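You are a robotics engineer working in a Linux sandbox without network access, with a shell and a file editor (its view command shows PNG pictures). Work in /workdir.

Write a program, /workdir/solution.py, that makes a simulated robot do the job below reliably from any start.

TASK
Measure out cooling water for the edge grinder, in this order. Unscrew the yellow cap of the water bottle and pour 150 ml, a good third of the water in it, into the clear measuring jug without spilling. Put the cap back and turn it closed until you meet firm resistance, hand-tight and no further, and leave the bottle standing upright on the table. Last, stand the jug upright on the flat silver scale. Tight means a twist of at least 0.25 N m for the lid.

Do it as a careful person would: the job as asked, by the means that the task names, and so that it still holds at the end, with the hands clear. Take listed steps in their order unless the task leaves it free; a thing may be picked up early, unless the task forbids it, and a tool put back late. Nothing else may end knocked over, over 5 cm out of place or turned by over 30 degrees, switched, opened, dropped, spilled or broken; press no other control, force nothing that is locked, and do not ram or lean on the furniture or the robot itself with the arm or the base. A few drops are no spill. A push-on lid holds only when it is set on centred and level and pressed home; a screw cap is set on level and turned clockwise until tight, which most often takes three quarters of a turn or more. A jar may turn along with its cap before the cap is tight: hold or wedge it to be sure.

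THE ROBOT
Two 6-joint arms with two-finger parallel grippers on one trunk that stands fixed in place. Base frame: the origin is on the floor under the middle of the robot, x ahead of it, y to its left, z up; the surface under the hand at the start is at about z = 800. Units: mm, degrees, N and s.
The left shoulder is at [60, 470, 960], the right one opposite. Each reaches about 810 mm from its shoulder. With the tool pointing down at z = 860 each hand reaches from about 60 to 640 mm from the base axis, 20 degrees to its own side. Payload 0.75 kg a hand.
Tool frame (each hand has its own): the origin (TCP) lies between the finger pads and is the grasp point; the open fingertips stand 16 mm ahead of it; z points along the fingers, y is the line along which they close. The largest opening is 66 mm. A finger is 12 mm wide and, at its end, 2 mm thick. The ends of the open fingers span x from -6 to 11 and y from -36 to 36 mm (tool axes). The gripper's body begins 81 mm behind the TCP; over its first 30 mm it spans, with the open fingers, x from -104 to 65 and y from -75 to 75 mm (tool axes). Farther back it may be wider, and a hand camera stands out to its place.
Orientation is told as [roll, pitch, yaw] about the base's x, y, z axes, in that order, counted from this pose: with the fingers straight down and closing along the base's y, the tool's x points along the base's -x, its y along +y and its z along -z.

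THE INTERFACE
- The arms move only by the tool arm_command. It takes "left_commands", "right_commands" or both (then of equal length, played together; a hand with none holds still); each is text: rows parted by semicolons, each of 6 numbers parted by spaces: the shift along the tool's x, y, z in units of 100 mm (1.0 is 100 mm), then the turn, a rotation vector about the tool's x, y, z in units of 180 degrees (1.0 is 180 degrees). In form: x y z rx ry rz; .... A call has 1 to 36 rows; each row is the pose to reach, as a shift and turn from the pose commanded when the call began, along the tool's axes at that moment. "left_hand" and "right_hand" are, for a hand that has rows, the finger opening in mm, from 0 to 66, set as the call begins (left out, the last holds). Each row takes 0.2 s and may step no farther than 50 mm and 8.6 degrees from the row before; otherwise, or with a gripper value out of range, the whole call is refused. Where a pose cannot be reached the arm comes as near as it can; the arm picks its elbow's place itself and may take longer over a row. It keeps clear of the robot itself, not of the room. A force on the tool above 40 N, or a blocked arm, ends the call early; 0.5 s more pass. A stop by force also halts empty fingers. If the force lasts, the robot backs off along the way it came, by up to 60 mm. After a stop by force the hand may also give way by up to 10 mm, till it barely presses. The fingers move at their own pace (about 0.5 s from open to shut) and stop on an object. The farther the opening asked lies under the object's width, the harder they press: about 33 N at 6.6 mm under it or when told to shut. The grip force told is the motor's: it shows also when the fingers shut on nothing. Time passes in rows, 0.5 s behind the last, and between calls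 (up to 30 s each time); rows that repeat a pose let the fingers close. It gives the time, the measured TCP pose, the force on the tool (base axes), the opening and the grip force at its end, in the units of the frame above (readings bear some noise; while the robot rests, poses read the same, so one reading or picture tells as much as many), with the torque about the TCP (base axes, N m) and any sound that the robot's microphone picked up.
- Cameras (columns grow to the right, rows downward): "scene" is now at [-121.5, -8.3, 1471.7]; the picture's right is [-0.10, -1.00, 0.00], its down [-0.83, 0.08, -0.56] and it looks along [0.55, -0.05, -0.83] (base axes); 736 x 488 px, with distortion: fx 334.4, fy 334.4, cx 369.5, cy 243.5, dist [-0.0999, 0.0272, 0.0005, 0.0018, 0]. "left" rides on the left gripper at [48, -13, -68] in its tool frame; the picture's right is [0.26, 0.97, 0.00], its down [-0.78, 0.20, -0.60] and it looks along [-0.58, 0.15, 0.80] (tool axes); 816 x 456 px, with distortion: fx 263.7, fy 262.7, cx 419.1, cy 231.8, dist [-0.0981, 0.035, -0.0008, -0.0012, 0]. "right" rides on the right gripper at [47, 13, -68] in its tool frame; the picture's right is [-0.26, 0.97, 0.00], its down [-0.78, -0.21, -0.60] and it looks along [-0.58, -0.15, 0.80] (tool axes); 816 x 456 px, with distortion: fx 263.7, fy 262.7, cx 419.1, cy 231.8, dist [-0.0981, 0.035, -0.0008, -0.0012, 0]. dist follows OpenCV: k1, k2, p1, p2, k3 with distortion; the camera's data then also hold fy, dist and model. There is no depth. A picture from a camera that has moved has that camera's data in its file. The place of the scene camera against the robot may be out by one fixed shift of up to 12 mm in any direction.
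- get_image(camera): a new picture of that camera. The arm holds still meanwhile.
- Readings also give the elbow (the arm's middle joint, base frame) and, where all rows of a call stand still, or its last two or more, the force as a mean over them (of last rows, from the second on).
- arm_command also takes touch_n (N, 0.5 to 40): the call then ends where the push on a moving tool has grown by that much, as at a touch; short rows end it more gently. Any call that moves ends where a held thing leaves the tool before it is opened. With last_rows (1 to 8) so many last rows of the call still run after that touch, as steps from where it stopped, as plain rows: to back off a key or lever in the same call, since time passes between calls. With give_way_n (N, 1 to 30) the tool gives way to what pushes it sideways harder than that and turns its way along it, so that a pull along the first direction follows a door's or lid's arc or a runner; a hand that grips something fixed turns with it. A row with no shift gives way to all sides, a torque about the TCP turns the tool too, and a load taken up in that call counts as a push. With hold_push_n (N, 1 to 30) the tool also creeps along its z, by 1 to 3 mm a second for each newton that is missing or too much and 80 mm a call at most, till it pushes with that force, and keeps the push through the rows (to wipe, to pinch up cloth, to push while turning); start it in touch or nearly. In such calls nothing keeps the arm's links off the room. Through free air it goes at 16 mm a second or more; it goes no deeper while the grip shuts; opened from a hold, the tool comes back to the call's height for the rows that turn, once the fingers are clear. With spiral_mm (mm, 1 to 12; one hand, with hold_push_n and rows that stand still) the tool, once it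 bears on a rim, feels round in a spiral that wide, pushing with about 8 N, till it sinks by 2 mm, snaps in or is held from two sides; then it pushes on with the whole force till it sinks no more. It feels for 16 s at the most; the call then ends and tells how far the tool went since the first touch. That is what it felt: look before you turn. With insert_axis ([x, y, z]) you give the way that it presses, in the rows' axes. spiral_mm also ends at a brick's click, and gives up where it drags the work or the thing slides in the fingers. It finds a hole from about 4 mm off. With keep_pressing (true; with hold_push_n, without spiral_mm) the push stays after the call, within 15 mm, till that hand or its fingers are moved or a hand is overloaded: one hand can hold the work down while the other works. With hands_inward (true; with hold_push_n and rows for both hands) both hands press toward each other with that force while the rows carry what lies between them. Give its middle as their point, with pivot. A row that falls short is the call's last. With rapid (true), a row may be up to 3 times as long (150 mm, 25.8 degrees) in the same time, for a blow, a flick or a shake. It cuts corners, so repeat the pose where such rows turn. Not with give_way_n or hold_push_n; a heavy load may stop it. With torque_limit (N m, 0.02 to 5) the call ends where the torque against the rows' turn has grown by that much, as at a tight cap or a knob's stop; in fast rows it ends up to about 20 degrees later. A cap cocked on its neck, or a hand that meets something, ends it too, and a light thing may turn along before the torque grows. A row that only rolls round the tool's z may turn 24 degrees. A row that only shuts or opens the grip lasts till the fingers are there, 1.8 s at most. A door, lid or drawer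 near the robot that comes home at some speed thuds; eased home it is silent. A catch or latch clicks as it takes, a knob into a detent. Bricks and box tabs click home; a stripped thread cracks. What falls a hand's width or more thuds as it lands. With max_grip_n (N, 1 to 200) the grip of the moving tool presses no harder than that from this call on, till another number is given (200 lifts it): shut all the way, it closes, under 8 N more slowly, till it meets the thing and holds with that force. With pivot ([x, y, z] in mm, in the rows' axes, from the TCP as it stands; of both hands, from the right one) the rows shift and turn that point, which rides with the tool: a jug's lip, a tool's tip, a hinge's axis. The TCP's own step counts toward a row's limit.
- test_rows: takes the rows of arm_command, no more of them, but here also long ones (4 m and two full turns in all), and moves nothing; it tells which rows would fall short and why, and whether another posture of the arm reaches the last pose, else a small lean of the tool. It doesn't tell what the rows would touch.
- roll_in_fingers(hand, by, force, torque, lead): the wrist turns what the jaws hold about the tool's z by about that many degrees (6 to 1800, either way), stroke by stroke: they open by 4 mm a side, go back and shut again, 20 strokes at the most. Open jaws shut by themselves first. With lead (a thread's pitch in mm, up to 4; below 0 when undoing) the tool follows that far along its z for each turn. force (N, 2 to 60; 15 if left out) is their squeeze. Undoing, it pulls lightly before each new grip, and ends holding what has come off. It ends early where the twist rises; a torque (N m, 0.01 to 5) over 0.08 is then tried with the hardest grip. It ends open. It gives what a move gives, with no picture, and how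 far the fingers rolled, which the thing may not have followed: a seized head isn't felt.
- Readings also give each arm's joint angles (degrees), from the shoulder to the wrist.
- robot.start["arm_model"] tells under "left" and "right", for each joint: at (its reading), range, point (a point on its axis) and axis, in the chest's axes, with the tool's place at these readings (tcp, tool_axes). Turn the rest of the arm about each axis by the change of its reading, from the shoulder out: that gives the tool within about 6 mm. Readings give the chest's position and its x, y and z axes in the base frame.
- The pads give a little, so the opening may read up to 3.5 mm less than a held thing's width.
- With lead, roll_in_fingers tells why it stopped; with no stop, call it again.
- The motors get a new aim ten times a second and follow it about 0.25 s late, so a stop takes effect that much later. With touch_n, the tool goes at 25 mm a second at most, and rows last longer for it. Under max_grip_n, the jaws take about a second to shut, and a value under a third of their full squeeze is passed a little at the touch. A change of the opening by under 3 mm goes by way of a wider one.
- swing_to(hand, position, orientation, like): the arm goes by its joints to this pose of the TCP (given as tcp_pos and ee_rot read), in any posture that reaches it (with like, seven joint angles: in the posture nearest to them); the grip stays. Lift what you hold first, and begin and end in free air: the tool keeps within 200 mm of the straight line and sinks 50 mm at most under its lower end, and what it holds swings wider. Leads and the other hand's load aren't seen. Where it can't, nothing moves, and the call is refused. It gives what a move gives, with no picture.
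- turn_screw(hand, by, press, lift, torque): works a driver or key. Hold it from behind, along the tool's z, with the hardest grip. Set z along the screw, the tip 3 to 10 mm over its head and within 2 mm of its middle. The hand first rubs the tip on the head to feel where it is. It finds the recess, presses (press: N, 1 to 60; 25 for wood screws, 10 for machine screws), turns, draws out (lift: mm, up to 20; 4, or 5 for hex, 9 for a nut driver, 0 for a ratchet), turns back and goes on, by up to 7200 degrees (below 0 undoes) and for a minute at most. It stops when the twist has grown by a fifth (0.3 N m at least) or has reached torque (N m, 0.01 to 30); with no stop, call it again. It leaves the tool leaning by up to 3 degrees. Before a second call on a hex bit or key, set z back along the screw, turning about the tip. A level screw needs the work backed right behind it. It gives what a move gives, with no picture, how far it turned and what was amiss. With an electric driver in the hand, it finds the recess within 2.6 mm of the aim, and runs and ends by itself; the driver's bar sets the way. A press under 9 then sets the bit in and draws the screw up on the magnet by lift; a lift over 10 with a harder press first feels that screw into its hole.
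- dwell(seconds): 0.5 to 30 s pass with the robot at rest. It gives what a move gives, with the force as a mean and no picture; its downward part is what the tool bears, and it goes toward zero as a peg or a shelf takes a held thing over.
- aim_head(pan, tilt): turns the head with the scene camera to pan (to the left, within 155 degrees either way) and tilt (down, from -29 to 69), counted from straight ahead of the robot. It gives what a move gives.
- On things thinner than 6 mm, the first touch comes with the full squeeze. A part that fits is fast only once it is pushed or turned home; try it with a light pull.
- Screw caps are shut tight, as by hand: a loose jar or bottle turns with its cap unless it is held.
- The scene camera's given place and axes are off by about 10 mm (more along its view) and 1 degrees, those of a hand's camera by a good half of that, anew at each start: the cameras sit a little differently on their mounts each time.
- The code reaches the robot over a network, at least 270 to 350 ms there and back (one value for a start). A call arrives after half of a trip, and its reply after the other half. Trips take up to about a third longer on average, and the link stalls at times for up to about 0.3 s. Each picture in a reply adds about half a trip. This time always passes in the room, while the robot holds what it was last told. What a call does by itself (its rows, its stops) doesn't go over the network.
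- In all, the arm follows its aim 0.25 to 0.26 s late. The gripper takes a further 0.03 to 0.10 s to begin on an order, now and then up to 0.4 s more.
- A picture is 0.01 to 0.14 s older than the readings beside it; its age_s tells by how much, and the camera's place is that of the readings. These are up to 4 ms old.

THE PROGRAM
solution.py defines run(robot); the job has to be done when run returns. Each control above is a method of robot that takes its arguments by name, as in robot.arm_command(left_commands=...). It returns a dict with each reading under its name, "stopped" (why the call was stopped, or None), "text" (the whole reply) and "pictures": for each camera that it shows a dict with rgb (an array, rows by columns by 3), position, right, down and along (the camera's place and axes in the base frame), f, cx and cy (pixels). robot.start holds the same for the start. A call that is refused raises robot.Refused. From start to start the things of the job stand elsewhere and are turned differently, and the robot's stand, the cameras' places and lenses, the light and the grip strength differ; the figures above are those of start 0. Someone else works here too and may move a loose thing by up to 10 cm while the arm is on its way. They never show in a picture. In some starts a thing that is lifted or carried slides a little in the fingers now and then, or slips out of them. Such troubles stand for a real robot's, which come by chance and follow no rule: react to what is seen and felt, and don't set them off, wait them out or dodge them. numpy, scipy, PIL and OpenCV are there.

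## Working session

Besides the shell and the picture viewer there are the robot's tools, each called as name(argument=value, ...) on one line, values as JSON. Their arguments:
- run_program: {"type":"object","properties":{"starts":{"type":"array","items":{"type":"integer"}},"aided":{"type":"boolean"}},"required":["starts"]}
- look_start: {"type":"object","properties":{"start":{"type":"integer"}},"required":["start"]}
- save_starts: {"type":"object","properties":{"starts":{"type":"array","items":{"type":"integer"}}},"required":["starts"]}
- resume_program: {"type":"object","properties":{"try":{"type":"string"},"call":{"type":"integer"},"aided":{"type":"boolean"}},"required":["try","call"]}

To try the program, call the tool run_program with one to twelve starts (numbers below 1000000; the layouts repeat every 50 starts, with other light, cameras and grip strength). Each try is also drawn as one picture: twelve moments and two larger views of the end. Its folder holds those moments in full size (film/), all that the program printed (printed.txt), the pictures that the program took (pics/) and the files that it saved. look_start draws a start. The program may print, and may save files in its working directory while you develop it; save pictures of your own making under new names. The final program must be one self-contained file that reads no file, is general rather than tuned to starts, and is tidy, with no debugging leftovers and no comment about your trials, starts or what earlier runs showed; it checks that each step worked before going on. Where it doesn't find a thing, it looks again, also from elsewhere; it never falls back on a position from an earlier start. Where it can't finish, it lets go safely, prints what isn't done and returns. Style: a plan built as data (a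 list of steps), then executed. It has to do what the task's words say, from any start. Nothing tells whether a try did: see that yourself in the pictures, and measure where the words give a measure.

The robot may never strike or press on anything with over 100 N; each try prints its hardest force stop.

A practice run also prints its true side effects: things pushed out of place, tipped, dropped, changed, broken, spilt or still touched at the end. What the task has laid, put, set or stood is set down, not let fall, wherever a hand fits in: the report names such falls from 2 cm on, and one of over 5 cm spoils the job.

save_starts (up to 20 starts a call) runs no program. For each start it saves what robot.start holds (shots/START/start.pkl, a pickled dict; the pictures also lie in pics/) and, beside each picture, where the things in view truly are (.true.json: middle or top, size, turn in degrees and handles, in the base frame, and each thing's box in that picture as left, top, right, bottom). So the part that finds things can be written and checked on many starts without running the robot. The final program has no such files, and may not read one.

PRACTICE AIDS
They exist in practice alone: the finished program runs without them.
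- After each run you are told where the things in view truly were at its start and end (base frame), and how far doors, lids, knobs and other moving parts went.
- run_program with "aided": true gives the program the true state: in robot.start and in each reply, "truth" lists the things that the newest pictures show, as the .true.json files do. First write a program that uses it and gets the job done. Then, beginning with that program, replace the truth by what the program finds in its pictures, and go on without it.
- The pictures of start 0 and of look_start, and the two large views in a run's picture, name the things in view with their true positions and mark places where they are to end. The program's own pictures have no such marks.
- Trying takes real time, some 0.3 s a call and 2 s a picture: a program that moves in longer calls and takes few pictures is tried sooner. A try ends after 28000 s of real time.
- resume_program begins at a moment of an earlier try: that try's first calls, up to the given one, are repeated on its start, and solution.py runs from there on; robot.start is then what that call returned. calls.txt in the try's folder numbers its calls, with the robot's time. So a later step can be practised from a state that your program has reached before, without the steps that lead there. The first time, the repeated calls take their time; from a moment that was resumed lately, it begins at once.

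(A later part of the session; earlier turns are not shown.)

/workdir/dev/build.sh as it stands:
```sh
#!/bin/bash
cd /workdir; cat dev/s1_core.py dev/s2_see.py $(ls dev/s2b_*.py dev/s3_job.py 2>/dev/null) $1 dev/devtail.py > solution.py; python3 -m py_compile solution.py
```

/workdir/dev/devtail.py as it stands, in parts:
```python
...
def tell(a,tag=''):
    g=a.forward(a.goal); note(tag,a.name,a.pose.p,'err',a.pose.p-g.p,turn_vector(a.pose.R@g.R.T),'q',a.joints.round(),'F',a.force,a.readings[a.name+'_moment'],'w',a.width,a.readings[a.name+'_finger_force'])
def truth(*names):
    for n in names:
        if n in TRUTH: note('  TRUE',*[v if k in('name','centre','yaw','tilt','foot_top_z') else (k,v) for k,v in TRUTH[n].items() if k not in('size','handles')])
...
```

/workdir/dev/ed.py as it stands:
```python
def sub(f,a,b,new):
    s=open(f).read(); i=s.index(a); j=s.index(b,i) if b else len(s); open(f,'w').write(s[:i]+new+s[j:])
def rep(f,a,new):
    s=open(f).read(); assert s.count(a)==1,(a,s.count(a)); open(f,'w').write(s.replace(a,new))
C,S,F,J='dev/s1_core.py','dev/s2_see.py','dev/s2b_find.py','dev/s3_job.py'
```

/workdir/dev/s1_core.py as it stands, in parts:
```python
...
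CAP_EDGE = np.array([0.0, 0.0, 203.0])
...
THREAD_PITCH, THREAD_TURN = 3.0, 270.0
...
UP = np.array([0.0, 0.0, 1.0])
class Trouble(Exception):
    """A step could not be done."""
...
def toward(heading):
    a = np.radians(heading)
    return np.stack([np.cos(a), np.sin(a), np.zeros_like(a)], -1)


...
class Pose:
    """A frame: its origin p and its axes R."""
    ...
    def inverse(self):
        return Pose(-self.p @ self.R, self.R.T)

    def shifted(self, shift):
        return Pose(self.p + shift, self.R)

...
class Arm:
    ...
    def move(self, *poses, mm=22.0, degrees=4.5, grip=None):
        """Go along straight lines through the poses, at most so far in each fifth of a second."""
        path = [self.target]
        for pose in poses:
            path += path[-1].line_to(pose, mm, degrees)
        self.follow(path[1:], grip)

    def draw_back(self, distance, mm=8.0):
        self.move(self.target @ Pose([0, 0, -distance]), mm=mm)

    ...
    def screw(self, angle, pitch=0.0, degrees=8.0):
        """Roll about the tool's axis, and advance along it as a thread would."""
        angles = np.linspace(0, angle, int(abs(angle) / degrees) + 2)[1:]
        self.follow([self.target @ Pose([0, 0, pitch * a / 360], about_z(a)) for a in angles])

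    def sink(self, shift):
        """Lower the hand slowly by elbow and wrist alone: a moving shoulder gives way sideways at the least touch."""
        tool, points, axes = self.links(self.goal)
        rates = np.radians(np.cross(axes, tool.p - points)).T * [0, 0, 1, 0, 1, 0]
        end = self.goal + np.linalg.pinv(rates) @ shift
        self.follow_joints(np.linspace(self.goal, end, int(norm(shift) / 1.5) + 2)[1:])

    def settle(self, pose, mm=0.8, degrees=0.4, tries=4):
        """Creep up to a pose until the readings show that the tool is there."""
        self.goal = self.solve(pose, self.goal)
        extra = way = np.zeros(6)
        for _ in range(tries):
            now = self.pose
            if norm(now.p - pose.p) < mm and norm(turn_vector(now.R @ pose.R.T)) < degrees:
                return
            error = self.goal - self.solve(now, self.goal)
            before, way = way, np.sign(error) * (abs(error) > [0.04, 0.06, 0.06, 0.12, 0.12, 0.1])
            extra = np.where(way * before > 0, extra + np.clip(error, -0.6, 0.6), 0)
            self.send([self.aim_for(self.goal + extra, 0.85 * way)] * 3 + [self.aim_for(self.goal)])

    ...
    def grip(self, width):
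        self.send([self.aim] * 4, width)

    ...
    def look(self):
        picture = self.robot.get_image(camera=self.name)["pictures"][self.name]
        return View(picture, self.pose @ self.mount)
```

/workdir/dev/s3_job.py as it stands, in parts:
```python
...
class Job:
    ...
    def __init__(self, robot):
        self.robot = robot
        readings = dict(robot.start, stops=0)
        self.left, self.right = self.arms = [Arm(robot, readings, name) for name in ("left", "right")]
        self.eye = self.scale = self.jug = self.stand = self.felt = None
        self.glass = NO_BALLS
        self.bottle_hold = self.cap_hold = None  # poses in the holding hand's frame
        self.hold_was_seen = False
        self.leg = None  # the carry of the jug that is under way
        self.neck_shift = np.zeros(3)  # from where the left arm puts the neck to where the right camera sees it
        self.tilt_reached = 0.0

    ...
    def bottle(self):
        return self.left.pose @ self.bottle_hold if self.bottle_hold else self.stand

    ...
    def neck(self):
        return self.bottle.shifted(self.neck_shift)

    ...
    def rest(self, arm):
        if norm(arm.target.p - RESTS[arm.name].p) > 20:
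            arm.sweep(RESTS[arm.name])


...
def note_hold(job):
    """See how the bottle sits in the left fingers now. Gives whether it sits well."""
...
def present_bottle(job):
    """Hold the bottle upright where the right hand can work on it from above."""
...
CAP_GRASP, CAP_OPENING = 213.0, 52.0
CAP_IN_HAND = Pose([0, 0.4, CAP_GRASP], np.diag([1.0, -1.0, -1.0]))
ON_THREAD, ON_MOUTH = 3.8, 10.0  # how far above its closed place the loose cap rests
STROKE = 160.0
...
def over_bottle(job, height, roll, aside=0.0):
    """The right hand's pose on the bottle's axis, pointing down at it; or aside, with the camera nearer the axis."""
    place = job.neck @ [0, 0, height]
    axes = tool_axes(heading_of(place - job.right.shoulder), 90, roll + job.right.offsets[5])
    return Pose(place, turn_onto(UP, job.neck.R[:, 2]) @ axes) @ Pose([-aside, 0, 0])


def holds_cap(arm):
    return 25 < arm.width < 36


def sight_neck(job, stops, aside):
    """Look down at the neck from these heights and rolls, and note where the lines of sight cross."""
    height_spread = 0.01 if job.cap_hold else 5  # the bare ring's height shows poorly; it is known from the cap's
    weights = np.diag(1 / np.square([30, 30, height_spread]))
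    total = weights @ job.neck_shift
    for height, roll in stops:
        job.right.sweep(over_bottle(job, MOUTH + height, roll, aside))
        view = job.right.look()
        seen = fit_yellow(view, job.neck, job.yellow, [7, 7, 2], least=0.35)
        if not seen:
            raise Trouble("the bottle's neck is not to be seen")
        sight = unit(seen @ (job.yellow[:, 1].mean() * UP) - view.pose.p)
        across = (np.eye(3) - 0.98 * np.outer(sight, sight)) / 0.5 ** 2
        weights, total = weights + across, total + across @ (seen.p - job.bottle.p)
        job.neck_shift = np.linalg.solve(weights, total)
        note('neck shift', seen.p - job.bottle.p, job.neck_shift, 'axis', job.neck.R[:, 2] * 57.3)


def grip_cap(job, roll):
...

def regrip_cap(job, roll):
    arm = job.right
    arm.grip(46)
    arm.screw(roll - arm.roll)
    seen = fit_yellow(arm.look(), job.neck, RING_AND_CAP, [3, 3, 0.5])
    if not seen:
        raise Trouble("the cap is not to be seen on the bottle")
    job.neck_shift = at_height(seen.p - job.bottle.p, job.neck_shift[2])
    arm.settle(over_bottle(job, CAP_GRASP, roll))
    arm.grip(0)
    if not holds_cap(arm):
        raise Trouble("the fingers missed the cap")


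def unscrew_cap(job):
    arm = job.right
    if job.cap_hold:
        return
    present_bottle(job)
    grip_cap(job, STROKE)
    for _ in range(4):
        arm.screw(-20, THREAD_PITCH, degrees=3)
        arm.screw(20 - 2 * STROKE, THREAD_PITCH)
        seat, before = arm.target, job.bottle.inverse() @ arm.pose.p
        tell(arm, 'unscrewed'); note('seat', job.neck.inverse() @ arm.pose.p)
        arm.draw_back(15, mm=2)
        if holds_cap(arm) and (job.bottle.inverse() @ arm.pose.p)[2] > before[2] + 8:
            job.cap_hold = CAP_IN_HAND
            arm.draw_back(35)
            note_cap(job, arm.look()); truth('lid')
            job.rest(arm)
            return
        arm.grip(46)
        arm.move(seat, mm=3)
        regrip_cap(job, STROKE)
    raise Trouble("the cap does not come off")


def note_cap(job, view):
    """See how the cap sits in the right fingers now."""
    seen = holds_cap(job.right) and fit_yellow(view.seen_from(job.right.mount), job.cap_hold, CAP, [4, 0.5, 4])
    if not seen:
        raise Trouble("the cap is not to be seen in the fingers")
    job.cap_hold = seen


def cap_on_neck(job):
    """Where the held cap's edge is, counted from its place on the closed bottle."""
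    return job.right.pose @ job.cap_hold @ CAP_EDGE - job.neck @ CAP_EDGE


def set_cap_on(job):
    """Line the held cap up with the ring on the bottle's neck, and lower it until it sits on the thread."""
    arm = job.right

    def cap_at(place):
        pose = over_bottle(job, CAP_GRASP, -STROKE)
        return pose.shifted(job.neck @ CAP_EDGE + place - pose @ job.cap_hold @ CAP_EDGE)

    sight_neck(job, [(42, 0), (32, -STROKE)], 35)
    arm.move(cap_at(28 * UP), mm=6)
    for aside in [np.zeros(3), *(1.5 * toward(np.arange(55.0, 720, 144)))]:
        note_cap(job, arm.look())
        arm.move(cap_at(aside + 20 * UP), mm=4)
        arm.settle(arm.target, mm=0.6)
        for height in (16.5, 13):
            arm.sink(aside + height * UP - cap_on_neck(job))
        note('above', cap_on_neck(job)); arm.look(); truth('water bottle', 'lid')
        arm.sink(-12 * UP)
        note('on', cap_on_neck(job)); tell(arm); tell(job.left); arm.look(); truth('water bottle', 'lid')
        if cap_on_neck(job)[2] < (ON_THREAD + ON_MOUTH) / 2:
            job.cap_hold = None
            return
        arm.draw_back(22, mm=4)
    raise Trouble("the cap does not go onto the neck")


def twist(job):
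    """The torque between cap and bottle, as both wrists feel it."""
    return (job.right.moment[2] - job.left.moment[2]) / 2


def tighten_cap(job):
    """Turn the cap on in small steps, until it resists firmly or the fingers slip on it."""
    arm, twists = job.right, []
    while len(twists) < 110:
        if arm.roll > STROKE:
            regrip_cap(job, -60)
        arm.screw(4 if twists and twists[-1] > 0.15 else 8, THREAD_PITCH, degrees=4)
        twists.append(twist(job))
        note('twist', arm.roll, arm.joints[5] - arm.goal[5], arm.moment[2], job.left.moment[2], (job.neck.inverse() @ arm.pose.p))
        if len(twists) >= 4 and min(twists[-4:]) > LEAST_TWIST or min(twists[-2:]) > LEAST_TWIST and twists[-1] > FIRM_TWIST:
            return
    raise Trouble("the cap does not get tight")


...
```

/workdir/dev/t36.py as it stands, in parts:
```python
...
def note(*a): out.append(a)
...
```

View /workdir/dev/m.png

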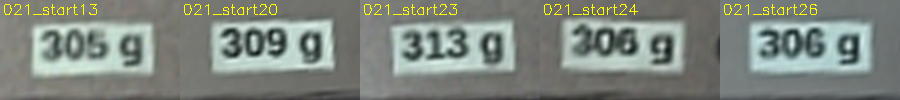

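```bash
cd /workdir && grep -n -A6 "\] on \[" runs/021_start13/n.txt | grep -v TRUE | grep -v yellow | cut -c1-200 | head -40; echo; grep -n -A6 "\] on \[" runs/018_start23/n.txt | grep -v TRUE | grep -v yellow | cut -c1-200 | head -40
```

```text
65:[113 277] on [-1.3 -0.4  9.2]
66-[113 277]  right [ 253.8 -153.6 1124.2] err [0.1 0.2 5.7] [ 1.  -0.5  0. ] q [  59.    5.   72.   -1.  104. -158.] F [1.9 6.3 9.2] [-0.01, -0.08, -0.01] w 29.8 32.2
67-[113 277]  left [ 256.2 -163.3  990.7] err [-0.1  0.6  0.6] [ 0.1  0.1 -0.3] q [ 73.  35.  91.  -1. -37.   1.] F [-0.2 -1.1 -3.7] [0.16, 0.12, 0.04] w 56.0 31.9
71-[123 293] above [ 1.1  0.6 10.1]
--
74:[125 297] on [1.  0.8 8.4]
75-[125 297]  right [ 255.3 -152.4 1123.4] err [-0.6 -0.9  6.1] [ 1.  -0.6 -0. ] q [  59.    4.   72.   -1.  104. -158.] F [-5.2 -8.2 -6. ] [0.46, -0.23, 0.03] w 29.8 32.9
76-[125 297]  left [ 255.9 -163.1  990.7] err [-0.4  0.8  0.6] [ 0.2 -0.2 -0.3] q [ 73.  35.  91.  -1. -37.   0.] F [-0.1 -1.5 -3.3] [0.35, 0.12, 0.09] w 56.0 31.8
80-[131 307] above [-1.1  0.3 14. ]
--
83:[133 310] on [-1.1  0.1  8.6]
84-[133 310]  right [ 253.6 -153.  1124. ] err [-0.3 -0.9  5.2] [ 0.9 -0.5 -0.2] q [  59.    4.   72.   -1.  104. -158.] F [0.1 1.5 4.9] [0.07, 0.08, 0.06] w 29.8 33.2
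85-[133 310]  left [ 256.  -163.3  991.2] err [-0.2  0.6  1.1] [ 0.1 -0.  -0.3] q [ 73.  35.  91.  -1. -37.   0.] F [ 0.2 -2.  -3.2] [0.25, 0.09, -0.02] w 56.0 32.2
89-[143 326] above [-0.1 -1.8 12.4]
--
92:[145 330] on [-0.2 -1.1 12.7]
93-[145 330]  right [ 253.7 -155.3 1124.7] err [-0.3 -0.9  5.9] [ 1.2 -0.6 -0.1] q [  59.    4.   73.   -0.  104. -159.] F [1.1 0.7 5. ] [0.23, -0.04, 0.02] w 29.8 33.2
94-[145 330]  left [ 255.5 -163.2  987.9] err [-0.7  0.7 -2.2] [ 0.6 -0.1 -0.3] q [ 73.  36.  91.  -1. -37.   0.] F [ 0.2 -1.2 -5. ] [0.32, 0.1, 0.06] w 56.0 32.4
98-[155 346] above [ 0.8 -1.7 13. ]
--
101:[157 350] on [ 0.3 -0.3 12.3]
102-[157 350]  right [ 255.  -154.5 1124.4] err [-0.8 -0.4  6.8] [ 1.2 -0.5  0.1] q [  58.    4.   73.   -0.  103. -159.] F [2.7 7.2 9.7] [-0.07, 0.12, -0.07] w 29.8 32.8
103-[157 350]  left [ 256.1 -163.2  987.9] err [-0.1  0.7 -2.2] [ 0.6 -0.1 -0.3] q [ 73.  36.  91.  -1. -37.   0.] F [ 0.3 -1.5 -5.1] [0.2, 0.03, 0.07] w 56.0 31.5
107-[165 362] above [ 0.3 -0.5 12.6]
--
110:[167 366] on [ 0.4 -0.3 12.2]
111-[167 366]  right [ 255.  -154.2 1123.7] err [-0.4 -1.2  7.1] [ 1.3 -0.7  0.2] q [  59.    4.   73.   -0.  103. -159.] F [-2.1 -3.7 -1.4] [0.37, -0.16, 0.01] w 29.8 33.1
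112-[167 366]  left [ 256.  -162.9  987.3] err [-0.2  1.  -2.8] [ 0.6 -0.1 -0.3] q [ 73.  36.  91.  -1. -37.   0.] F [ 1.1 -1.  -6.3] [0.38, 0.09, 0.02] w 56.0 32.2
116-[177 382] above [ 1.2  1.8 11.5]
--
119:[179 386] on [ 1.2  2.  11.8]
120-[179 386]  right [ 255.8 -152.3 1122. ] err [-0.8 -1.   7.4] [ 1.4 -0.8 -0. ] q [  59.    4.   73.   -0.  103. -159.] F [-0.8 -1.9  2. ] [0.26, -0.09, -0.02] w 29.8 32.7
121-[179 386]  left [ 256.  -163.1  986. ] err [-0.2  0.8 -4.1] [ 0.7 -0.  -0.3] q [ 73.  36.  91.  -1. -37.   0.] F [-0.1 -1.5 -5.4] [0.32, 0.03, 0.04] w 56.0 31.6
125-[187 399] above [-1.6 -0.1 12.1]
--
128:[189 402] on [-1.5 -0.8 11.9]
129-[189 402]  right [ 253.1 -155.1 1122.1] err [-0.7 -1.2  7.2] [ 1.4 -0.8  0. ] q [  59.    3.   74.   -0.  102. -158.] F [-1.5 -0.9  2.1] [0.27, -0.11, -0.01] w 29.8 33.0
130-[189 402]  left [ 256.3 -163.   986. ] err [ 0.1  0.9 -4.1] [ 0.7 -0.2 -0.3] q [ 73.  36.  91.  -1. -37.   0.] F [ 0.9 -1.  -4.3] [0.29, 0.0, 0.01] w 56.0 31.9
134-[198 417] above [ 1.4 -0.6 11.7]
--

66:[109 266] on [-0.8 -0.5  8.9]
67-[109 266]  right [ 252.4 -158.4 1124.4] err [-1.1 -1.1  7.9] [ 1.4 -0.9 -0.1] q [  59.    2.   75.   -1.  102. -164.] F [1.1 2.2 5.3] [0.13, -0.16, 0.0] w 29.8 33.6
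68-[109 266]  left [ 255.5 -163.   989. ] err [-0.6  0.5  1.5] [ 0.1 -0.  -0.2] q [ 73.  36.  91.  -0. -37.   0.] F [ 0.9 -1.8 -4.1] [0.17, 0.06, 0.04] w 56.4 31.8
72-[117 278] above [ 1.1 -1.9 14.4]
--
75:[119 282] on [ 1.7 -0.4  9. ]
76-[119 282]  right [ 255.5 -158.1 1125. ] err [-0.6 -0.8  8.6] [ 1.4 -0.9  0.1] q [  58.    3.   75.   -1.  102. -164.] F [ 4.4  5.2 13.9] [-0.27, 0.29, 0.03] w 29.8 33.2
77-[119 282]  left [ 256.3 -162.7  989.3] err [0.2 0.8 1.8] [ 0.1 -0.2 -0.2] q [ 73.  36.  91.  -0. -37.   0.] F [-0.8  0.  -5. ] [-0.25, -0.11, 0.0] w 56.6 32.1
81-[126 292] above [-2.6 -0.1 14.4]
--
84:[128 297] on [-2.4 -1.   9. ]
85-[128 297]  right [ 251.1 -158.3 1124.5] err [-0.8 -1.2  8.2] [ 1.5 -1.1  0.2] q [  59.    2.   75.   -1.  102. -164.] F [1.1 3.5 9.8] [-0.08, 0.01, -0.04] w 29.8 33.0
86-[128 297]  left [ 255.9 -162.6  988.9] err [-0.2  0.9  1.4] [-0.  -0.1 -0.2] q [ 73.  35.  91.  -0. -37.   0.] F [ 0.1 -1.2 -4.4] [0.07, 0.03, -0.01] w 56.4 31.8
90-[136 309] above [ 0.2  1.6 13. ]
--
93:[138 313] on [1.4 2.1 9.2]
94-[138 313]  right [ 254.6 -155.6 1124.8] err [-0.6 -0.9  8.5] [ 1.2 -0.8  0.2] q [  59.    3.   74.   -1.  103. -164.] F [-3.  -5.3 -0.4] [0.27, -0.18, 0.04] w 29.8 33.1
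95-[138 313]  left [ 255.9 -162.8  988.9] err [-0.2  0.7  1.4] [ 0.1 -0.3 -0.3] q [ 73.  35.  91.  -1. -37.   0.] F [ 0.5 -0.7 -3.4] [0.29, 0.03, 0.02] w 56.4 32.2
99-[146 325] above [-1.7 -2.5 14.4]
--
102:[148 329] on [-1.2 -2.3  9.1]
103-[148 329]  right [ 252.  -159.8 1125.2] err [-1.1 -1.2  8.5] [ 1.3 -0.8  0.2] q [  59.    2.   75.   -1.  102. -164.] F [1.7 2.  8.8] [0.01, 0.03, -0.01] w 29.8 32.9
104-[148 329]  left [ 255.7 -162.8  989.5] err [-0.4  0.7  2. ] [ 0.  -0.2 -0.3] q [ 73.  35.  91.  -1. -37.   0.] F [-1.7  4.6 -4.6] [-0.24, -0.14, 0.0] w 56.4 32.5
108-[154 338] above [-1.3  2.5 14.3]
--
111:[156 342] on [-1.5  1.1  8.8]
112-[156 342]  right [ 251.5 -157.1 1125.3] err [-1.1 -1.8  8.3] [ 1.5 -0.9  0.2] q [  59.    2.   75.   -1.  102. -164.] F [ 0.9 -0.3  5.3] [-0.03, 0.04, -0.01] w 29.8 32.4
113-[156 342]  left [ 255.5 -163.3  989.8] err [-0.6  0.2  2.3] [ 0.1 -0.2 -0.2] q [ 73.  36.  91.  -0. -37.   0.] F [-0.5  0.4 -3.2] [0.23, 0.02, -0.02] w 56.4 31.6
117-[164 354] above [ 0.4 -1.8 15.1]
--
120:[166 358] on [ 0.1 -2.9  9.1]
121-[166 358]  right [ 253.5 -160.9 1125.8] err [-1.1 -1.5  8.4] [ 1.5 -1.  -0.1] q [  58.    2.   75.   -1.  102. -164.] F [ 0.  -0.7  5.2] [-0.01, 0.01, 0.01] w 29.8 33.1
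122-[166 358]  left [ 256.  -163.2  990. ] err [-0.1  0.3  2.5] [ 0.  -0.3 -0.2] q [ 73.  36.  91.  -0. -37.   0.] F [-0.2  0.8 -3.6] [0.05, -0.02, 0.01] w 56.4 32.3
125-[168 362] TROUBLE the cap does not go onto the neck
--
143:[189 408] on [0.8 0.9 2.7]
144-[189 408]  right [ 253.9 -158.9 1119.1] err [-0.1  0.4  3. ] [ 0.5 -0.2  0.1] q [  58.    3.   76.   -0.  102. -164.] F [4.4 7.6 7.7] [-0.22, 0.03, -0.03] w 29.8 32.9
145-[189 408]  left [ 255.4 -163.7  989.7] err [-0.5 -0.8  3.5] [ 0.  -0.4 -0. ] q [ 73.  35.  91.   0. -35.  -1.] F [ 1.3 -2.2 -4.1] [0.17, -0.1, -0.08] w 56.4 31.8
148-[192 417] twist 50.78 0.02 0.07 -0.05 [ -0.6   1.  217.3]
149-[193 419] twist 58.78 -0.18 0.08 -0.1 [ -0.6   0.9 217.2]
```

```bash
cd /workdir && cp -r dev/s1_core.py /tmp/s1_021.py && cat > /tmp/e.py <<'EOF'
exec(open('dev/ed.py').read())
sub(C,'    def sink(self','    def settle(','')
sub(J,'def regrip_cap(','def note_cap(','''def regrip_cap(job, roll):
    arm = job.right
    arm.grip(CAP_OPENING)
    arm.draw_back(25)
    grip_cap(job, roll)


def cap_comes_off(job):
    """Pull lightly at the gripped cap. Gives whether it came along, and is now held clear of the neck."""
    arm = job.right
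    before = job.bottle.inverse() @ arm.pose.p
    tell(arm, 'unscrewed'); note('seat', job.neck.inverse() @ arm.pose.p)
    arm.draw_back(15, mm=2)
    note('pulled', job.bottle.inverse() @ arm.pose.p - before); tell(job.left)
    if not holds_cap(arm) or (job.bottle.inverse() @ arm.pose.p)[2] < before[2] + 8:
        return False
    job.cap_hold = CAP_IN_HAND
    arm.draw_back(35)
    note_cap(job, arm.look()); truth('lid')
    return True


def unscrew_cap(job):
    arm = job.right
    if job.cap_hold:
        return
    present_bottle(job)
    grip_cap(job, STROKE)
    for _ in range(4):
        arm.screw(-20, THREAD_PITCH, degrees=3)
        arm.screw(20 - 2 * STROKE, THREAD_PITCH)
        if cap_comes_off(job):
            job.rest(arm)
            return
        regrip_cap(job, STROKE)
    raise Trouble("the cap does not come off")


''')
sub(J,'def set_cap_on(','def twist(','''def set_cap_on(job):
    """Line the held cap up with the ring on the bottle's neck, and lower it until it sits on the thread.

    Where it comes to rest on the mouth instead, it is lifted and tried again a little farther out on a spiral.
    """
    arm = job.right

    def cap_at(place):
        pose = over_bottle(job, CAP_GRASP, -STROKE)
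        return pose.shifted(job.neck @ CAP_EDGE + place - pose @ job.cap_hold @ CAP_EDGE)

    for count in range(8):
        if not note_hold(job):
            raise Trouble("the bottle has shifted in the fingers")
        sight_neck(job, [(42, 0), (32, -STROKE)], 35)
        arm.move(cap_at(28 * UP), mm=6)
        note_cap(job, arm.look())
        arm.move(cap_at(15 * UP + 0.7 * np.sqrt(count + 0.2) * toward(90 + 137.5 * count)), mm=4)
        arm.settle(arm.target, mm=0.6)
        note('above', cap_on_neck(job)); arm.look(); truth('water bottle', 'lid')
        arm.move(arm.target @ Pose([0, 0, 15]), mm=1.5)
        note('on', cap_on_neck(job)); tell(arm); tell(job.left); arm.look(); truth('water bottle', 'lid')
        if cap_on_neck(job)[2] < (ON_THREAD + ON_MOUTH) / 2:
            job.cap_hold = None
            return
        arm.draw_back(32, mm=4)
    raise Trouble("the cap does not go onto the neck")


''')
rep(J,'''        if arm.roll > STROKE:
            regrip_cap''','''        if arm.roll > STROKE:
            if cap_comes_off(job):
                raise Trouble("the cap has not caught the thread")
            regrip_cap''')
EOF
python3 /tmp/e.py && dev/build.sh && cat dev/s2_see.py
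```

```text
# ---------------------------------------------------------------- pictures

def blur(image, sigma):
    return cv2.GaussianBlur(image, (0, 0), sigma)


def blur_within(image, mask, sigma):
    return blur(image * mask, sigma) / np.maximum(blur(mask, sigma), 1e-3)


def shrunk(mask, size):
    return cv2.erode(mask.astype(np.float32), np.ones((size, size), np.uint8))


def sample(image, pixels):
    return map_coordinates(image, [pixels[..., 1], pixels[..., 0]], order=1, mode="nearest")


class View:
    """A picture with the pose of its camera (axes: right, down, along)."""

    def __init__(self, picture, pose=None):
        self.picture = picture
        self.rgb = picture["rgb"]
        axes = np.column_stack([picture["right"], picture["down"], picture["along"]])
        self.pose = pose or Pose(picture["position"], turn(turn_vector(axes)))
        self.focal = np.array([picture["f"], picture.get("fy", picture["f"])], float)
        self.centre = np.array([picture["cx"], picture["cy"]], float)
        self.dist = np.array(picture.get("dist", np.zeros(5)), float)

    def seen_from(self, pose):
        return View(self.picture, pose)

    def reduced(self, factor):
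        """The same view with fewer pixels."""
        if factor <= 1:
            return self
        rgb = cv2.resize(self.rgb, None, fx=1 / factor, fy=1 / factor, interpolation=cv2.INTER_AREA)
        (f, fy), (cx, cy) = self.focal / factor, (self.centre + 0.5) / factor - 0.5
        return View(dict(self.picture, rgb=rgb, f=f, fy=fy, cx=cx, cy=cy), self.pose)

    def distort(self, xy):
        k1, k2, p1, p2, k3 = self.dist
        x, y = xy[..., 0], xy[..., 1]
        r2 = x * x + y * y
        gain = 1 + r2 * (k1 + r2 * (k2 + r2 * k3))
        return np.stack([x * gain + 2 * p1 * x * y + p2 * (r2 + 2 * x * x),
                         y * gain + 2 * p2 * x * y + p1 * (r2 + 2 * y * y)], -1)

    def project(self, points):
        local = self.pose.inverse() @ points
        xy = np.clip(local[..., :2] / np.maximum(local[..., 2:], 1e-3), -4, 4)
        return self.centre + self.focal * self.distort(xy)

    def rays(self, pixels):
        xy = seen = (np.asarray(pixels, float) - self.centre) / self.focal
        for _ in range(12):
            xy = xy + 0.7 * (seen - self.distort(xy))
        return unit(np.concatenate([xy, np.ones_like(xy[..., :1])], -1)) @ self.pose.R.T

    def on_level(self, pixels, z):
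        rays = self.rays(pixels)
        return self.pose.p + rays * (z - self.pose.p[2]) / rays[..., 2:]

    def inside(self, pixels, border=3):
        return ((pixels > border) & (pixels < np.array(self.rgb.shape[1::-1]) - 1 - border)).all(-1)

    def plan(self, grid, z):
        """The picture laid onto a level grid at height z, and where it shows lit things."""
        pixels = self.project(grid.points(z, fine=2)).astype(np.float32)
        image = cv2.remap(self.rgb.astype(np.float32), pixels[..., 0], pixels[..., 1], cv2.INTER_CUBIC)
        image = blur(image.clip(0), 0.9)[::2, ::2]
        light = image.mean(2)
        return image, shrunk((light > min(62, 0.5 * np.percentile(light, 80))) & (image.max(2) < 250), 5)


class Grid:
    """A level raster whose rows run along x and whose columns run along y."""

    def __init__(self, low, high, step):
        self.low, self.step = np.array(low[:2], float), step
        self.shape = tuple(((np.array(high[:2]) - self.low) / step).round().astype(int))

    def place(self, cells, z):
        xy = self.low + self.step * np.asarray(cells, float)
        return np.concatenate([xy, np.full_like(xy[..., :1], z)], -1)

    def points(self, z, fine=1):
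        return self.place(np.moveaxis(np.indices(np.multiply(self.shape, fine)), 0, -1) / fine, z)


def edge_points(view, corners, counts):
    """Pixels along each side of a line through corners, with that side's normals."""
    points, normals = [], []
    for a, b, count in zip(corners, corners[1:], counts):
        line = a + (b - a) * np.linspace(0.12, 0.88, count)[:, None]
        pixels = view.project(line)
        points.append(pixels)
        normals.append(unit(view.project(line + 0.1 * unit(b - a)) - pixels)[:, ::-1] * [-1, 1])
    return np.vstack(points), np.vstack(normals)


def best_start(image, outline, starts, reach):
    """Of several parameters, those at which the image falls the most across outline(x)."""
    def contrast(x):
        points, normals = outline(x)
        return (sample(soft, points - reach * normals) - sample(soft, points + reach * normals)).clip(-30, 30).mean()

    soft = blur(image, reach / 2)
    return max(np.array(list(starts), float), key=contrast)


def fit_outline(image, outline, spread, reaches, least_step, x):
    """Fit parameters so that outline(x) lies where the image falls along the outline's normals.

    Gives the parameters and the share of the outline's points that then lie on an edge.
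    """
    for reach in reaches:
        offsets = np.arange(-reach, reach + 0.01, 0.1)
        points, normals = outline(x)
        probes = points[:, None] + offsets[:, None] * normals[:, None]
        fall = sample(image, probes - normals[:, None]) - sample(image, probes + normals[:, None])
        targets, found = points + offsets[fall.argmax(1), None] * normals, fall.max(1) > least_step

        def misses(y):
            return ((outline(y)[0] - targets) * normals).sum(1) * found

        loss = "soft_l1" if reach == reaches[0] else "cauchy"
        x = least_squares(lambda y: np.r_[misses(y) / 0.5, y / spread], x, loss=loss).x
    return x, np.mean(found & (abs(misses(x)) < 1))


# ---------------------------------------------------------------- calibration

TABLE_GRID = Grid((180, -540), (1000, 600), 2.0)
FINGERTIP = np.array([4.0, 0.0, 15.5])


def finger_edges(view, width=OPEN):
    """The outline of both fingers near their tips, in a view whose pose is given in the tool's frame."""
    edges = []
    for side in (-1, 1):
        corners = np.array([[14.0, 13.6, -11.8], [8.6, 1.2, 15.6], [8.6, 0.2, 15.6], [-1.3, 0, 15.2], [-17.8, 4.5, -31.8]])
        corners[:, 1] = 0.45 + side * (corners[:, 1] + width / 2)
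        points, normals = edge_points(view, corners, (12, 0, 8, 24))
        edges.append((points, side * normals))
    return tuple(np.vstack(part) for part in zip(*edges))


def find_mount(arm, views):
    """The camera's true seat on the hand, from where the open fingers show in its pictures."""
    darkness = -blur(np.mean([view.rgb.mean(2).clip(0, 130) for view in views], 0), 1)

    def outline(x):
        return finger_edges(views[0].seen_from(arm.mount.nudged(x)))

    shifts = np.arange(-15.0, 16, 3)
    start = best_start(darkness, outline, product(shifts, shifts, shifts[::2], [0], [0], [0]), 6)
    x, share = fit_outline(darkness, outline, np.array([8, 8, 8, 0.4, 0.4, 0.4]), (12, 5, 3), 3, start)
    if share < 0.6:
        raise Trouble(f"the {arm.name} camera does not show its fingers")
    return arm.mount.nudged(x)


def table_grain(view):
    """The felt's grain in a view, laid onto the table and of even contrast, and where it shows."""
    image, mask = view.plan(TABLE_GRID, TABLE)
    light = np.log(image.mean(2) + 5)
    grain = light - blur_within(light, mask, 3)
    return grain * mask / np.sqrt(blur_within(grain * grain, mask, 4) + 1e-5), mask


def match_grain(grain, reference, reach, least, half=16):
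    """Pairs of grid cells at which two pictures of the table show the same patch."""
    pairs = []
    edge = half + reach
    for i in range(edge, TABLE_GRID.shape[0] - edge, 18):
        for j in range(edge, TABLE_GRID.shape[1] - edge, 18):
            patch = np.s_[i - half:i + half + 1, j - half:j + half + 1]
            if grain[1][patch].mean() < 0.9 or reference[1][patch].mean() < 0.8:
                continue
            around = reference[0][i - edge:i + edge + 1, j - edge:j + edge + 1]
            likeness = cv2.matchTemplate(around, grain[0][patch], cv2.TM_CCORR) / (2 * half + 1) ** 2
            a, b = np.unravel_index(likeness.argmax(), likeness.shape)
            if likeness[a, b] > least and 0 < min(a, b) and max(a, b) < 2 * reach:
                pairs.append([[i, j], np.array([i, j]) - reach + summit(likeness, (a, b))])
    return np.array(pairs).reshape(-1, 2, 2)


def summit(values, cell):
    """The place of a peak between the cells of an array."""
    place = np.array(cell, float)
    for axis, step in enumerate(np.eye(len(cell), dtype=int)):
        before, after = (values[tuple((cell + way * step) % values.shape)] for way in (-1, 1))
        place[axis] += 0.5 * (before - after) / min(before + after - 2 * values[tuple(cell)], -1e-9)
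    return place


def register(view, reference):
    """Place a view by the table's grain. Gives the placed view, its pixels and their table points, or None."""
    best, pairs = view, np.zeros((0, 2, 2))
    for spin in product((0, 6, -6), (0, 6, -6), (0, 3.5, -3.5, 7, -7)):
        spun = view.seen_from(view.pose.turned(turn(spin)))
        found = match_grain(table_grain(spun), reference, 30, 0.2)
        if len(found) >= 8:
            agreed = cv2.findHomography(found[:, 0].copy(), found[:, 1].copy(), cv2.RANSAC, 1.5)[1].ravel() > 0
            if agreed.sum() > len(pairs):
                best, pairs = spun, found[agreed]
        if len(pairs) > 30:
            break
    for again in (False, True, True):
        if again:
            pairs = match_grain(table_grain(best), reference, 4, 0.3)
        if len(pairs) < (20 if again else 8):
            return None
        pixels, points = best.project(TABLE_GRID.place(pairs[:, 0], TABLE)), TABLE_GRID.place(pairs[:, 1], TABLE)

        def misses(x):
            return np.r_[(best.seen_from(best.pose.nudged(x)).project(points) - pixels).ravel() / 0.3, x[:3] / 30, x[3:] / 8]

        best = best.seen_from(best.pose.nudged(least_squares(misses, np.zeros(6), loss="cauchy" if again else "soft_l1").x))
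    good = norm(best.project(points) - pixels) < 0.8
    return best, pixels[good], points[good]


JOINT_SPREAD = np.array([1.5, 0.5, 0.7, 3, 3, 3])


def sight_table(arm, taken, scene):
    """Sightings from an arm's views and joint readings. Each view that is placed gives a better guess at the next."""
    def misses(y):
        turns = [turn_vector((arm.forward(q + y) @ arm.mount).R @ axes.T) for q, axes in seen]
        return np.r_[np.ravel(turns), y / JOINT_SPREAD]

    sightings, seen, offsets, grain = [], [], np.zeros(6), table_grain(scene)
    for view, joints in taken:
        placing = register(view.seen_from(arm.forward(joints + offsets) @ arm.mount), grain)
        if placing:
            view, pixels, points = placing
            sightings.append((arm, joints, view.rays(pixels) @ view.pose.R, scene.project(points)))
            seen.append((joints, view.pose.R))
            offsets = least_squares(misses, offsets).x
    if len(sightings) < 3:
        raise Trouble(f"the {arm.name} camera does not recognise the table")
    return sightings


def calibrate(scene, arms, sightings):
    """Find the joints' offsets and the cameras' true seats; gives the scene camera's true pose.

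    A sighting holds an arm, its joint readings, rays of its camera and the scene's pixels for the same table points.
    """
    def misses(x):
        eye = scene.seen_from(scene.pose.nudged(x[:6]))
        result = []
        for arm, joints, rays, scene_pixels in sightings:
            y = x[6 + 12 * arms.index(arm):][:12]
            camera = arm.forward(joints + y[:6]) @ arm.mount.nudged(y[6:], FINGERTIP)
            some = np.linspace(0, len(rays) - 1, 40).astype(int)
            local = camera.inverse() @ eye.on_level(scene_pixels[some], TABLE)
            result.append(800 * (unit(local) - rays[some]).ravel())
        return np.r_[np.concatenate(result), x / spread]

    spread = np.array([6, 6, 8, 0.8, 0.8, 0.8] + [*JOINT_SPREAD, 0.2, 0.2, 0.2, 0.12, 0.12, 0.12] * len(arms))
    x = least_squares(misses, np.zeros(len(spread)), x_scale=spread).x
    note('calib', x[:6], x[6:18], x[18:], 'rms', misses(x).std(), len(sightings))
    for arm, y in zip(arms, x[6:].reshape(-1, 12)):
        arm.goal, arm.offsets = arm.goal - arm.offsets + y[:6], y[:6]
        arm.mount = arm.mount.nudged(y[6:], FINGERTIP)
    return scene.pose.nudged(x[:6])


# ---------------------------------------------------------------- the yellow cap and ring

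def yellowness(view):
    rgb = balanced(view)
    excess = np.minimum(rgb[..., 0], 1.25 * rgb[..., 1]) - rgb[..., 2]
    return excess, excess / (rgb.max(2) + 25)


def yellow_spots(view):
    """The middle of each yellow spot, the largest first."""
    mask = cv2.morphologyEx((yellowness(view)[1] > 0.4).astype(np.uint8), cv2.MORPH_CLOSE, np.ones((3, 3), np.uint8))
    _, _, stats, middles = cv2.connectedComponentsWithStats(mask)
    areas = stats[1:, cv2.CC_STAT_AREA]
    return [middles[1 + k] for k in np.argsort(-areas) if areas[k] >= 12]


def round_outline(view, pose, profile):
    """Pixels and outward normals of the outline of a round part of the bottle."""
    circle, normals = toward(np.arange(0.0, 360, 2)), toward(np.arange(0.0, 360, 7.5))[:, :2]
    pixels = view.project(pose @ np.vstack([radius * circle + z * UP for radius, z in profile]))
    return pixels[(pixels @ normals.T).argmax(0)], normals


def fit_yellow(view, bottle, profile, spread, least=0.42):
    """The bottle's pose, shifted so that a yellow part of it lies where the view shows it; None if it doesn't."""
    spread = np.array(spread, float)
    view = view.reduced(view.focal[0] / norm(bottle @ CAP_EDGE - view.pose.p) / 2.5)
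    image = yellowness(view)[0]

    def outline(x):
        return round_outline(view, bottle.shifted(x), profile)

    shifts = [np.arange(-2 * (limit // 2), limit + 0.01, 2) for limit in np.minimum(2 * spread, [14, 14, 4])]
    x, share = fit_outline(image, outline, spread, (6, 3, 2), 10, best_start(image, outline, product(*shifts), 3))
    note('  yellow', len(profile), bottle.p + x, 'moved', x, 'share', round(share, 2))
    return bottle.shifted(x) if share > least and norm(x / spread) < 6 else None


# ---------------------------------------------------------------- the label

def near_side(view, bottle, shares):
    """Directions from the bottle's axis, in its frame, from one side (-1) to the other (1) of what a view sees."""
    eye = bottle.inverse() @ view.pose.p
    return toward(heading_of(eye) + np.array(shares) * np.degrees(np.arccos(min(LABEL_RADIUS / norm(eye[:2]), 0.9))))


def label_edge(view, bottle, z, outward):
    """Pixels and outward normals of the near side of a blue stripe's lower (-1) or upper (1) edge."""
    points = bottle @ (LABEL_RADIUS * near_side(view, bottle, np.linspace(-0.9, 0.9, 30)) + z * UP)
    pixels = view.project(points)
    normals = unit(np.gradient(pixels, axis=0))[:, ::-1] * [-1, 1]
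    return pixels, normals * np.sign(((view.project(points + outward * bottle.R[:, 2]) - pixels) * normals).sum())


def match_stripes(view, blue, streaks, bottle):
    """How well the label's blue foot and top line match at best, and at which shift along the bottle's axis."""
    shifts = np.arange(-36, 12, 0.5)
    across = LABEL_RADIUS * near_side(view, bottle, np.linspace(-0.85, 0.85, 15))
    beside = (LABEL_RADIUS + 2.5) * near_side(view, bottle, [-1, 1])

    def along(image, circle, z):
        return sample(image, view.project(bottle @ (circle + (z + shifts)[:, None, None] * UP)))

    strip, below = (along(blue, across, LABEL_FOOT + z).clip(0) for z in (0.8, -0.8))
    foot = (strip ** 2 - below ** 2).clip(0, 7000).mean(1) / 7000
    ends = (strip[:, [0, -1]] - along(blue, beside, LABEL_FOOT + 1.5)).clip(0, 30).mean(1) / 30
    scores = foot + 0.25 * ends + along(streaks, across, LABEL_LINE).mean(1)
    return scores.max(), shifts[scores.argmax()] * bottle.R[:, 2]


def fit_label(view, bottle, pivot):
    """The held bottle's pose in the tool's frame, by the blue stripes of its label; None if they don't show."""
    rgb = balanced(view)
    blue = 255 * (rgb[..., 2] - rgb[..., 0]) / (blur(rgb[..., 2], 1) + 25)
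    ink = blue - 100 * np.log(rgb[..., 0] + 25)
    streaks = (blur(ink, 1) - blur(ink, 3.5)).clip(-12, 12) / 12

    def matched(aside, depth, pitch):
        x = np.array([0.0, aside, depth, 0, pitch, 0])
        score, shift = match_stripes(view, blue, streaks, bottle.nudged(x, pivot))
        return score - 0.01 * abs(pitch), x + np.r_[shift, 0, 0, 0]

    def outline(x):
        edges = [label_edge(view, bottle.nudged(x, pivot), z, outward)
                 for z, outward in ((LABEL_FOOT, -1), (LABEL_FOOT, -1), (LABEL_LINE - 0.9, -1), (LABEL_LINE + 0.9, 1))]
        return tuple(np.vstack(part) for part in zip(*edges))

    matches = sorted((matched(*pose) for pose in product((1, 2.3), range(-20, 9, 2), range(-15, 16, 3))), key=lambda match: -match[0])
    spread = np.array([30, 2, 15, 0.01, 8, 0.5])
    x, share = max((fit_outline(ink, outline, spread, (4, 2, 2), 8, start) for _, start in matches[:4]), key=lambda fit: fit[1])
    note('  label', x, 'share', round(share, 2), round(matches[0][0], 2), matches[0][1])
    return bottle.nudged(x * [1, 0, 1, 0, 1, 0], pivot) if share > 0.6 else None
```

```bash
cd /workdir && cat dev/s2b_find.py; for r in runs/018_start2[0-3] runs/021_start2[04]; do grep twist $r/n.txt | awk '{printf "%d:%s/%s ",$4,$6,$7}'; echo; done
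```

```text
# ---------------------------------------------------------------- the jug

RIM_GRID = Grid((170, -360), (830, 450), 1.5)
RIM_YAWS = np.arange(0, 360, 15)


def rim_radius(angle):
    """The rim's radius at an angle from the handle; the spout lies opposite."""
    return JUG_RIM + (JUG_SPOUT - JUG_RIM) * np.exp(-(wrapped(angle - 180) / 17.7) ** 2)


def rim_kernel(yaw):
    x, y = (np.indices((109, 109)) - 54) * RIM_GRID.step
    return np.exp(-0.5 * (np.hypot(x, y) - rim_radius(heading_of([x, y]) - yaw)) ** 2).astype(np.float32)


def rim_evidence(view, z):
    """How much each cell at height z looks like a clear rim: a bright line at which the tint changes."""
    image, mask = view.plan(RIM_GRID, z)
    mask = shrunk(mask, 3)

    def evened(values, sigma):
        for _ in range(2):
            values = np.clip(values / (1.25 * blur_within(abs(values), mask, sigma) + 1e-5), -3, 3)
        return (values - blur_within(values, mask, sigma)) * mask

    light = np.log(image.mean(2) + 5)
    tint = blur_within(np.log(image + 4) @ np.float32([-0.6, 1, -0.4]), mask, 2)
    to_eye = unit((view.pose.p - RIM_GRID.points(z))[..., :2]).astype(np.float32)
    step = (np.stack(np.gradient(tint), -1) * to_eye).sum(-1)
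    return evened(light - blur_within(light, mask, 1.5), 10) + 0.6 * evened(step - blur_within(step, mask, 8), 14), mask


def find_rim(evidence, z, near=None, within=np.inf):
    """The pose of the likeliest rim (x toward the handle), and by how many standard deviations it stands out."""
    total, count = (sum(part) for part in zip(*evidence))
    kernels = [rim_kernel(yaw) for yaw in RIM_YAWS]
    seen = cv2.filter2D(count, -1, kernels[0], borderType=cv2.BORDER_CONSTANT).clip(0)
    scores = np.array([cv2.filter2D(total, -1, k, borderType=cv2.BORDER_CONSTANT) for k in kernels]) / np.sqrt(seen + 100)
    scores /= 1.48 * np.median(abs(scores[0, seen > 200]))
    allowed = 1 if near is None else norm((RIM_GRID.points(z) - near)[..., :2]) < within
    cell = np.unravel_index((scores * allowed).argmax(), scores.shape)
    return refine_rim(total, cell[1:], z), scores[cell]


def refine_rim(total, cell, z):
    angles, yaws = np.arange(0.0, 360, 2), np.arange(0.0, 360, 3)
    rims = (rim_radius(angles - yaws[:, None])[..., None] * toward(angles))[..., :2] / RIM_GRID.step
    middles = cell + np.array(list(product(np.arange(-2, 2.1, 0.4), repeat=2)))
    lengths = norm(np.gradient(rims, axis=1))
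    scores = np.array([(sample(total, (middle + rims)[..., ::-1]) * lengths).sum(1) for middle in middles])
    middle, yaw = np.unravel_index(scores.argmax(), scores.shape)
    return Pose(RIM_GRID.place(middles[middle], z), about_z(yaws[yaw]))


def water_shows(view, jug):
    """Whether the jug's bottom is bluer than the table round it."""
    rgb = balanced(view)
    tint, light = np.log(rgb[..., 2] + 4) - np.log(rgb[..., 0] + 4), rgb.mean(2)
    radii = np.array([24, 28, 32, 36, 66, 70, 74, 78])[:, None]
    spokes = view.project(jug.p + 10 * UP + radii * toward(np.arange(0.0, 360, 10))[:, None])
    lit = (view.inside(spokes) & (sample(light, spokes) > min(62, 0.5 * np.percentile(light, 80)))).all(1)
    inner, outer = np.split(sample(tint, spokes[lit]), 2, axis=1)
    note('  water', lit.sum(), lit.any() and 1000 * np.median((inner - outer).mean(1)))
    return lit.sum() >= 10 and np.median((inner - outer).mean(1)) > 0.03


# ---------------------------------------------------------------- the scale and the stack of glass

def scale_pattern(yaw):
    """Where the scale shows edges from above: round its smooth plate, at its display and at its button."""
    x, y = np.tensordot(about_z(-yaw)[:2, :2], (np.indices((141, 141)) - 70) * TABLE_GRID.step, 1)
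    outside = np.maximum(abs(x) - SCALE_LENGTH / 2, abs(y) - SCALE_WIDTH / 2)
    controls = (abs(x + 86) < 13) & (abs(y) < 32) | (np.hypot(x + 86, y + 55) < 10)
    return blur(np.float32(np.maximum(0.5 * (outside > 0), controls | (abs(outside) < 4))), 1.5)


def find_scale(view):
    """The pose of the scale's top (x away from the display), or None."""
    grid = Grid((100, -560), (900, 450), TABLE_GRID.step)
    light = np.log(view.plan(grid, TABLE + SCALE_HEIGHT)[0].mean(2) + 5)
    edges = np.log(blur(abs(blur(light, 0.7) - blur(light, 2)), 1.5).clip(0.003, 0.04))
    likeness = np.array([cv2.matchTemplate(edges, scale_pattern(yaw), cv2.TM_CCOEFF_NORMED) for yaw in range(0, 360, 4)])
    cell = np.unravel_index(likeness.argmax(), likeness.shape)
    place = summit(likeness, cell)
    note('  scale', likeness[cell], likeness[30:60].max())
    return Pose(grid.place(place[1:] + 70, TABLE + SCALE_HEIGHT), about_z(4 * place[0])) if likeness[cell] > 0.55 else None


def balanced(view):
    """The picture without its colour cast."""
    rgb = view.rgb.astype(np.float32)
    lit = rgb[(rgb.min(2) > 55) & (rgb.max(2) < 240)]
    cast = np.median(lit / lit.mean(1, keepdims=True), 0) if len(lit) > 500 else np.ones(3)
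    return blur(rgb / cast.astype(np.float32), 0.7)


def find_glass(view):
    """Places on the table over which green glass is piled up."""
    rgb = balanced(view)
    green = blur((rgb[..., 1] > 1.2 * rgb[..., 0] + 3).astype(np.float32), 1.5)
    places = Grid((200, -500), (900, 650), 15).points(TABLE).reshape(-1, 3)
    column = [sample(green, view.project(places + z * UP)) for z in range(10, 160, 20)]
    return places[np.min(column, 0) > 0.4]


50:0.04/-0.03 58:0.11/-0.09 66:-0.04/-0.05 74:-0.05/0.01 82:0.08/-0.02 90:0.22/-0.1 94:0.34/-0.23 98:0.36/-0.24 102:0.46/-0.33 
50:0.03/-0.04 58:0.08/0.01 66:0.06/-0.03 74:0.05/-0.02 82:0.05/-0.04 90:0.27/-0.15 94:0.26/-0.22 98:0.33/-0.22 102:0.46/-0.33 106:0.57/-0.43 
50:0.04/-0.04 58:-0.02/-0.03 66:-0.01/-0.05 74:0.02/-0.05 82:0.03/-0.06 90:0.25/-0.14 94:0.33/-0.21 98:0.28/-0.29 102:0.42/-0.34 106:0.51/-0.4 
50:0.07/-0.05 58:0.08/-0.1 66:0.04/-0.07 74:0.07/-0.02 82:0.06/-0.02 90:0.22/-0.21 94:0.23/-0.2 98:0.2/-0.26 102:0.36/-0.35 106:0.55/-0.36 
50:0.05/-0.02 58:0.15/-0.01 66:0.03/-0.05 74:0.15/-0.07 82:0.05/-0.02 90:0.2/-0.15 94:0.27/-0.18 98:0.37/-0.28 102:0.42/-0.32 106:0.51/-0.41 
50:-0.05/0.04 58:0.03/-0.02 66:0.02/-0.02 74:0.01/-0.04 82:0.03/-0.04 90:0.19/-0.12 94:0.28/-0.24 98:0.38/-0.3 102:0.42/-0.36 
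```

```bash
cd /workdir && cat > /tmp/e.py <<'EOF'
exec(open('dev/ed.py').read())
rep(J,"    height_spread = 0.01 if job.cap_hold else 5  # the bare ring's height shows poorly; it is known from the cap's\n",
 "    height_spread = 0.01 if job.cap_was_turned else 5  # the height shows well only while the cap is shut\n")
rep(J,"        self.hold_was_seen = False\n        self.leg","        self.hold_was_seen = self.cap_was_turned = False\n        self.leg")
rep(J,"    grip_cap(job, STROKE)\n    for _ in range(4):","    grip_cap(job, STROKE)\n    job.cap_was_turned = True\n    for _ in range(4):")
s=open(J).read()
def fn(n):
    i=s.index('def '+n+'('); return s[i:s.index('\n\n\ndef',i)]+'\n\n'
x=fn('unscrew_cap').replace("arm.screw(20 - 2 * STROKE, THREAD_PITCH)","arm.screw(20 - (2 if _ else 1) * STROKE, THREAD_PITCH)")
x+=fn('set_cap_on').replace("0.7 * np.sqrt(count + 0.2) * toward(90 + 137.5 * count)","(2.4*toward(np.random.uniform(0,360)) if count<2 else 0.7 * np.sqrt(count-2 + 0.2) * toward(90 + 137.5 * (count-2)))")
x+=fn('tighten_cap').replace("arm.roll > STROKE","arm.roll > 55")
open('dev/x22.py','w').write('\n'+x)
EOF
python3 /tmp/e.py && dev/build.sh dev/x22.py
```

```text
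(no output)
```

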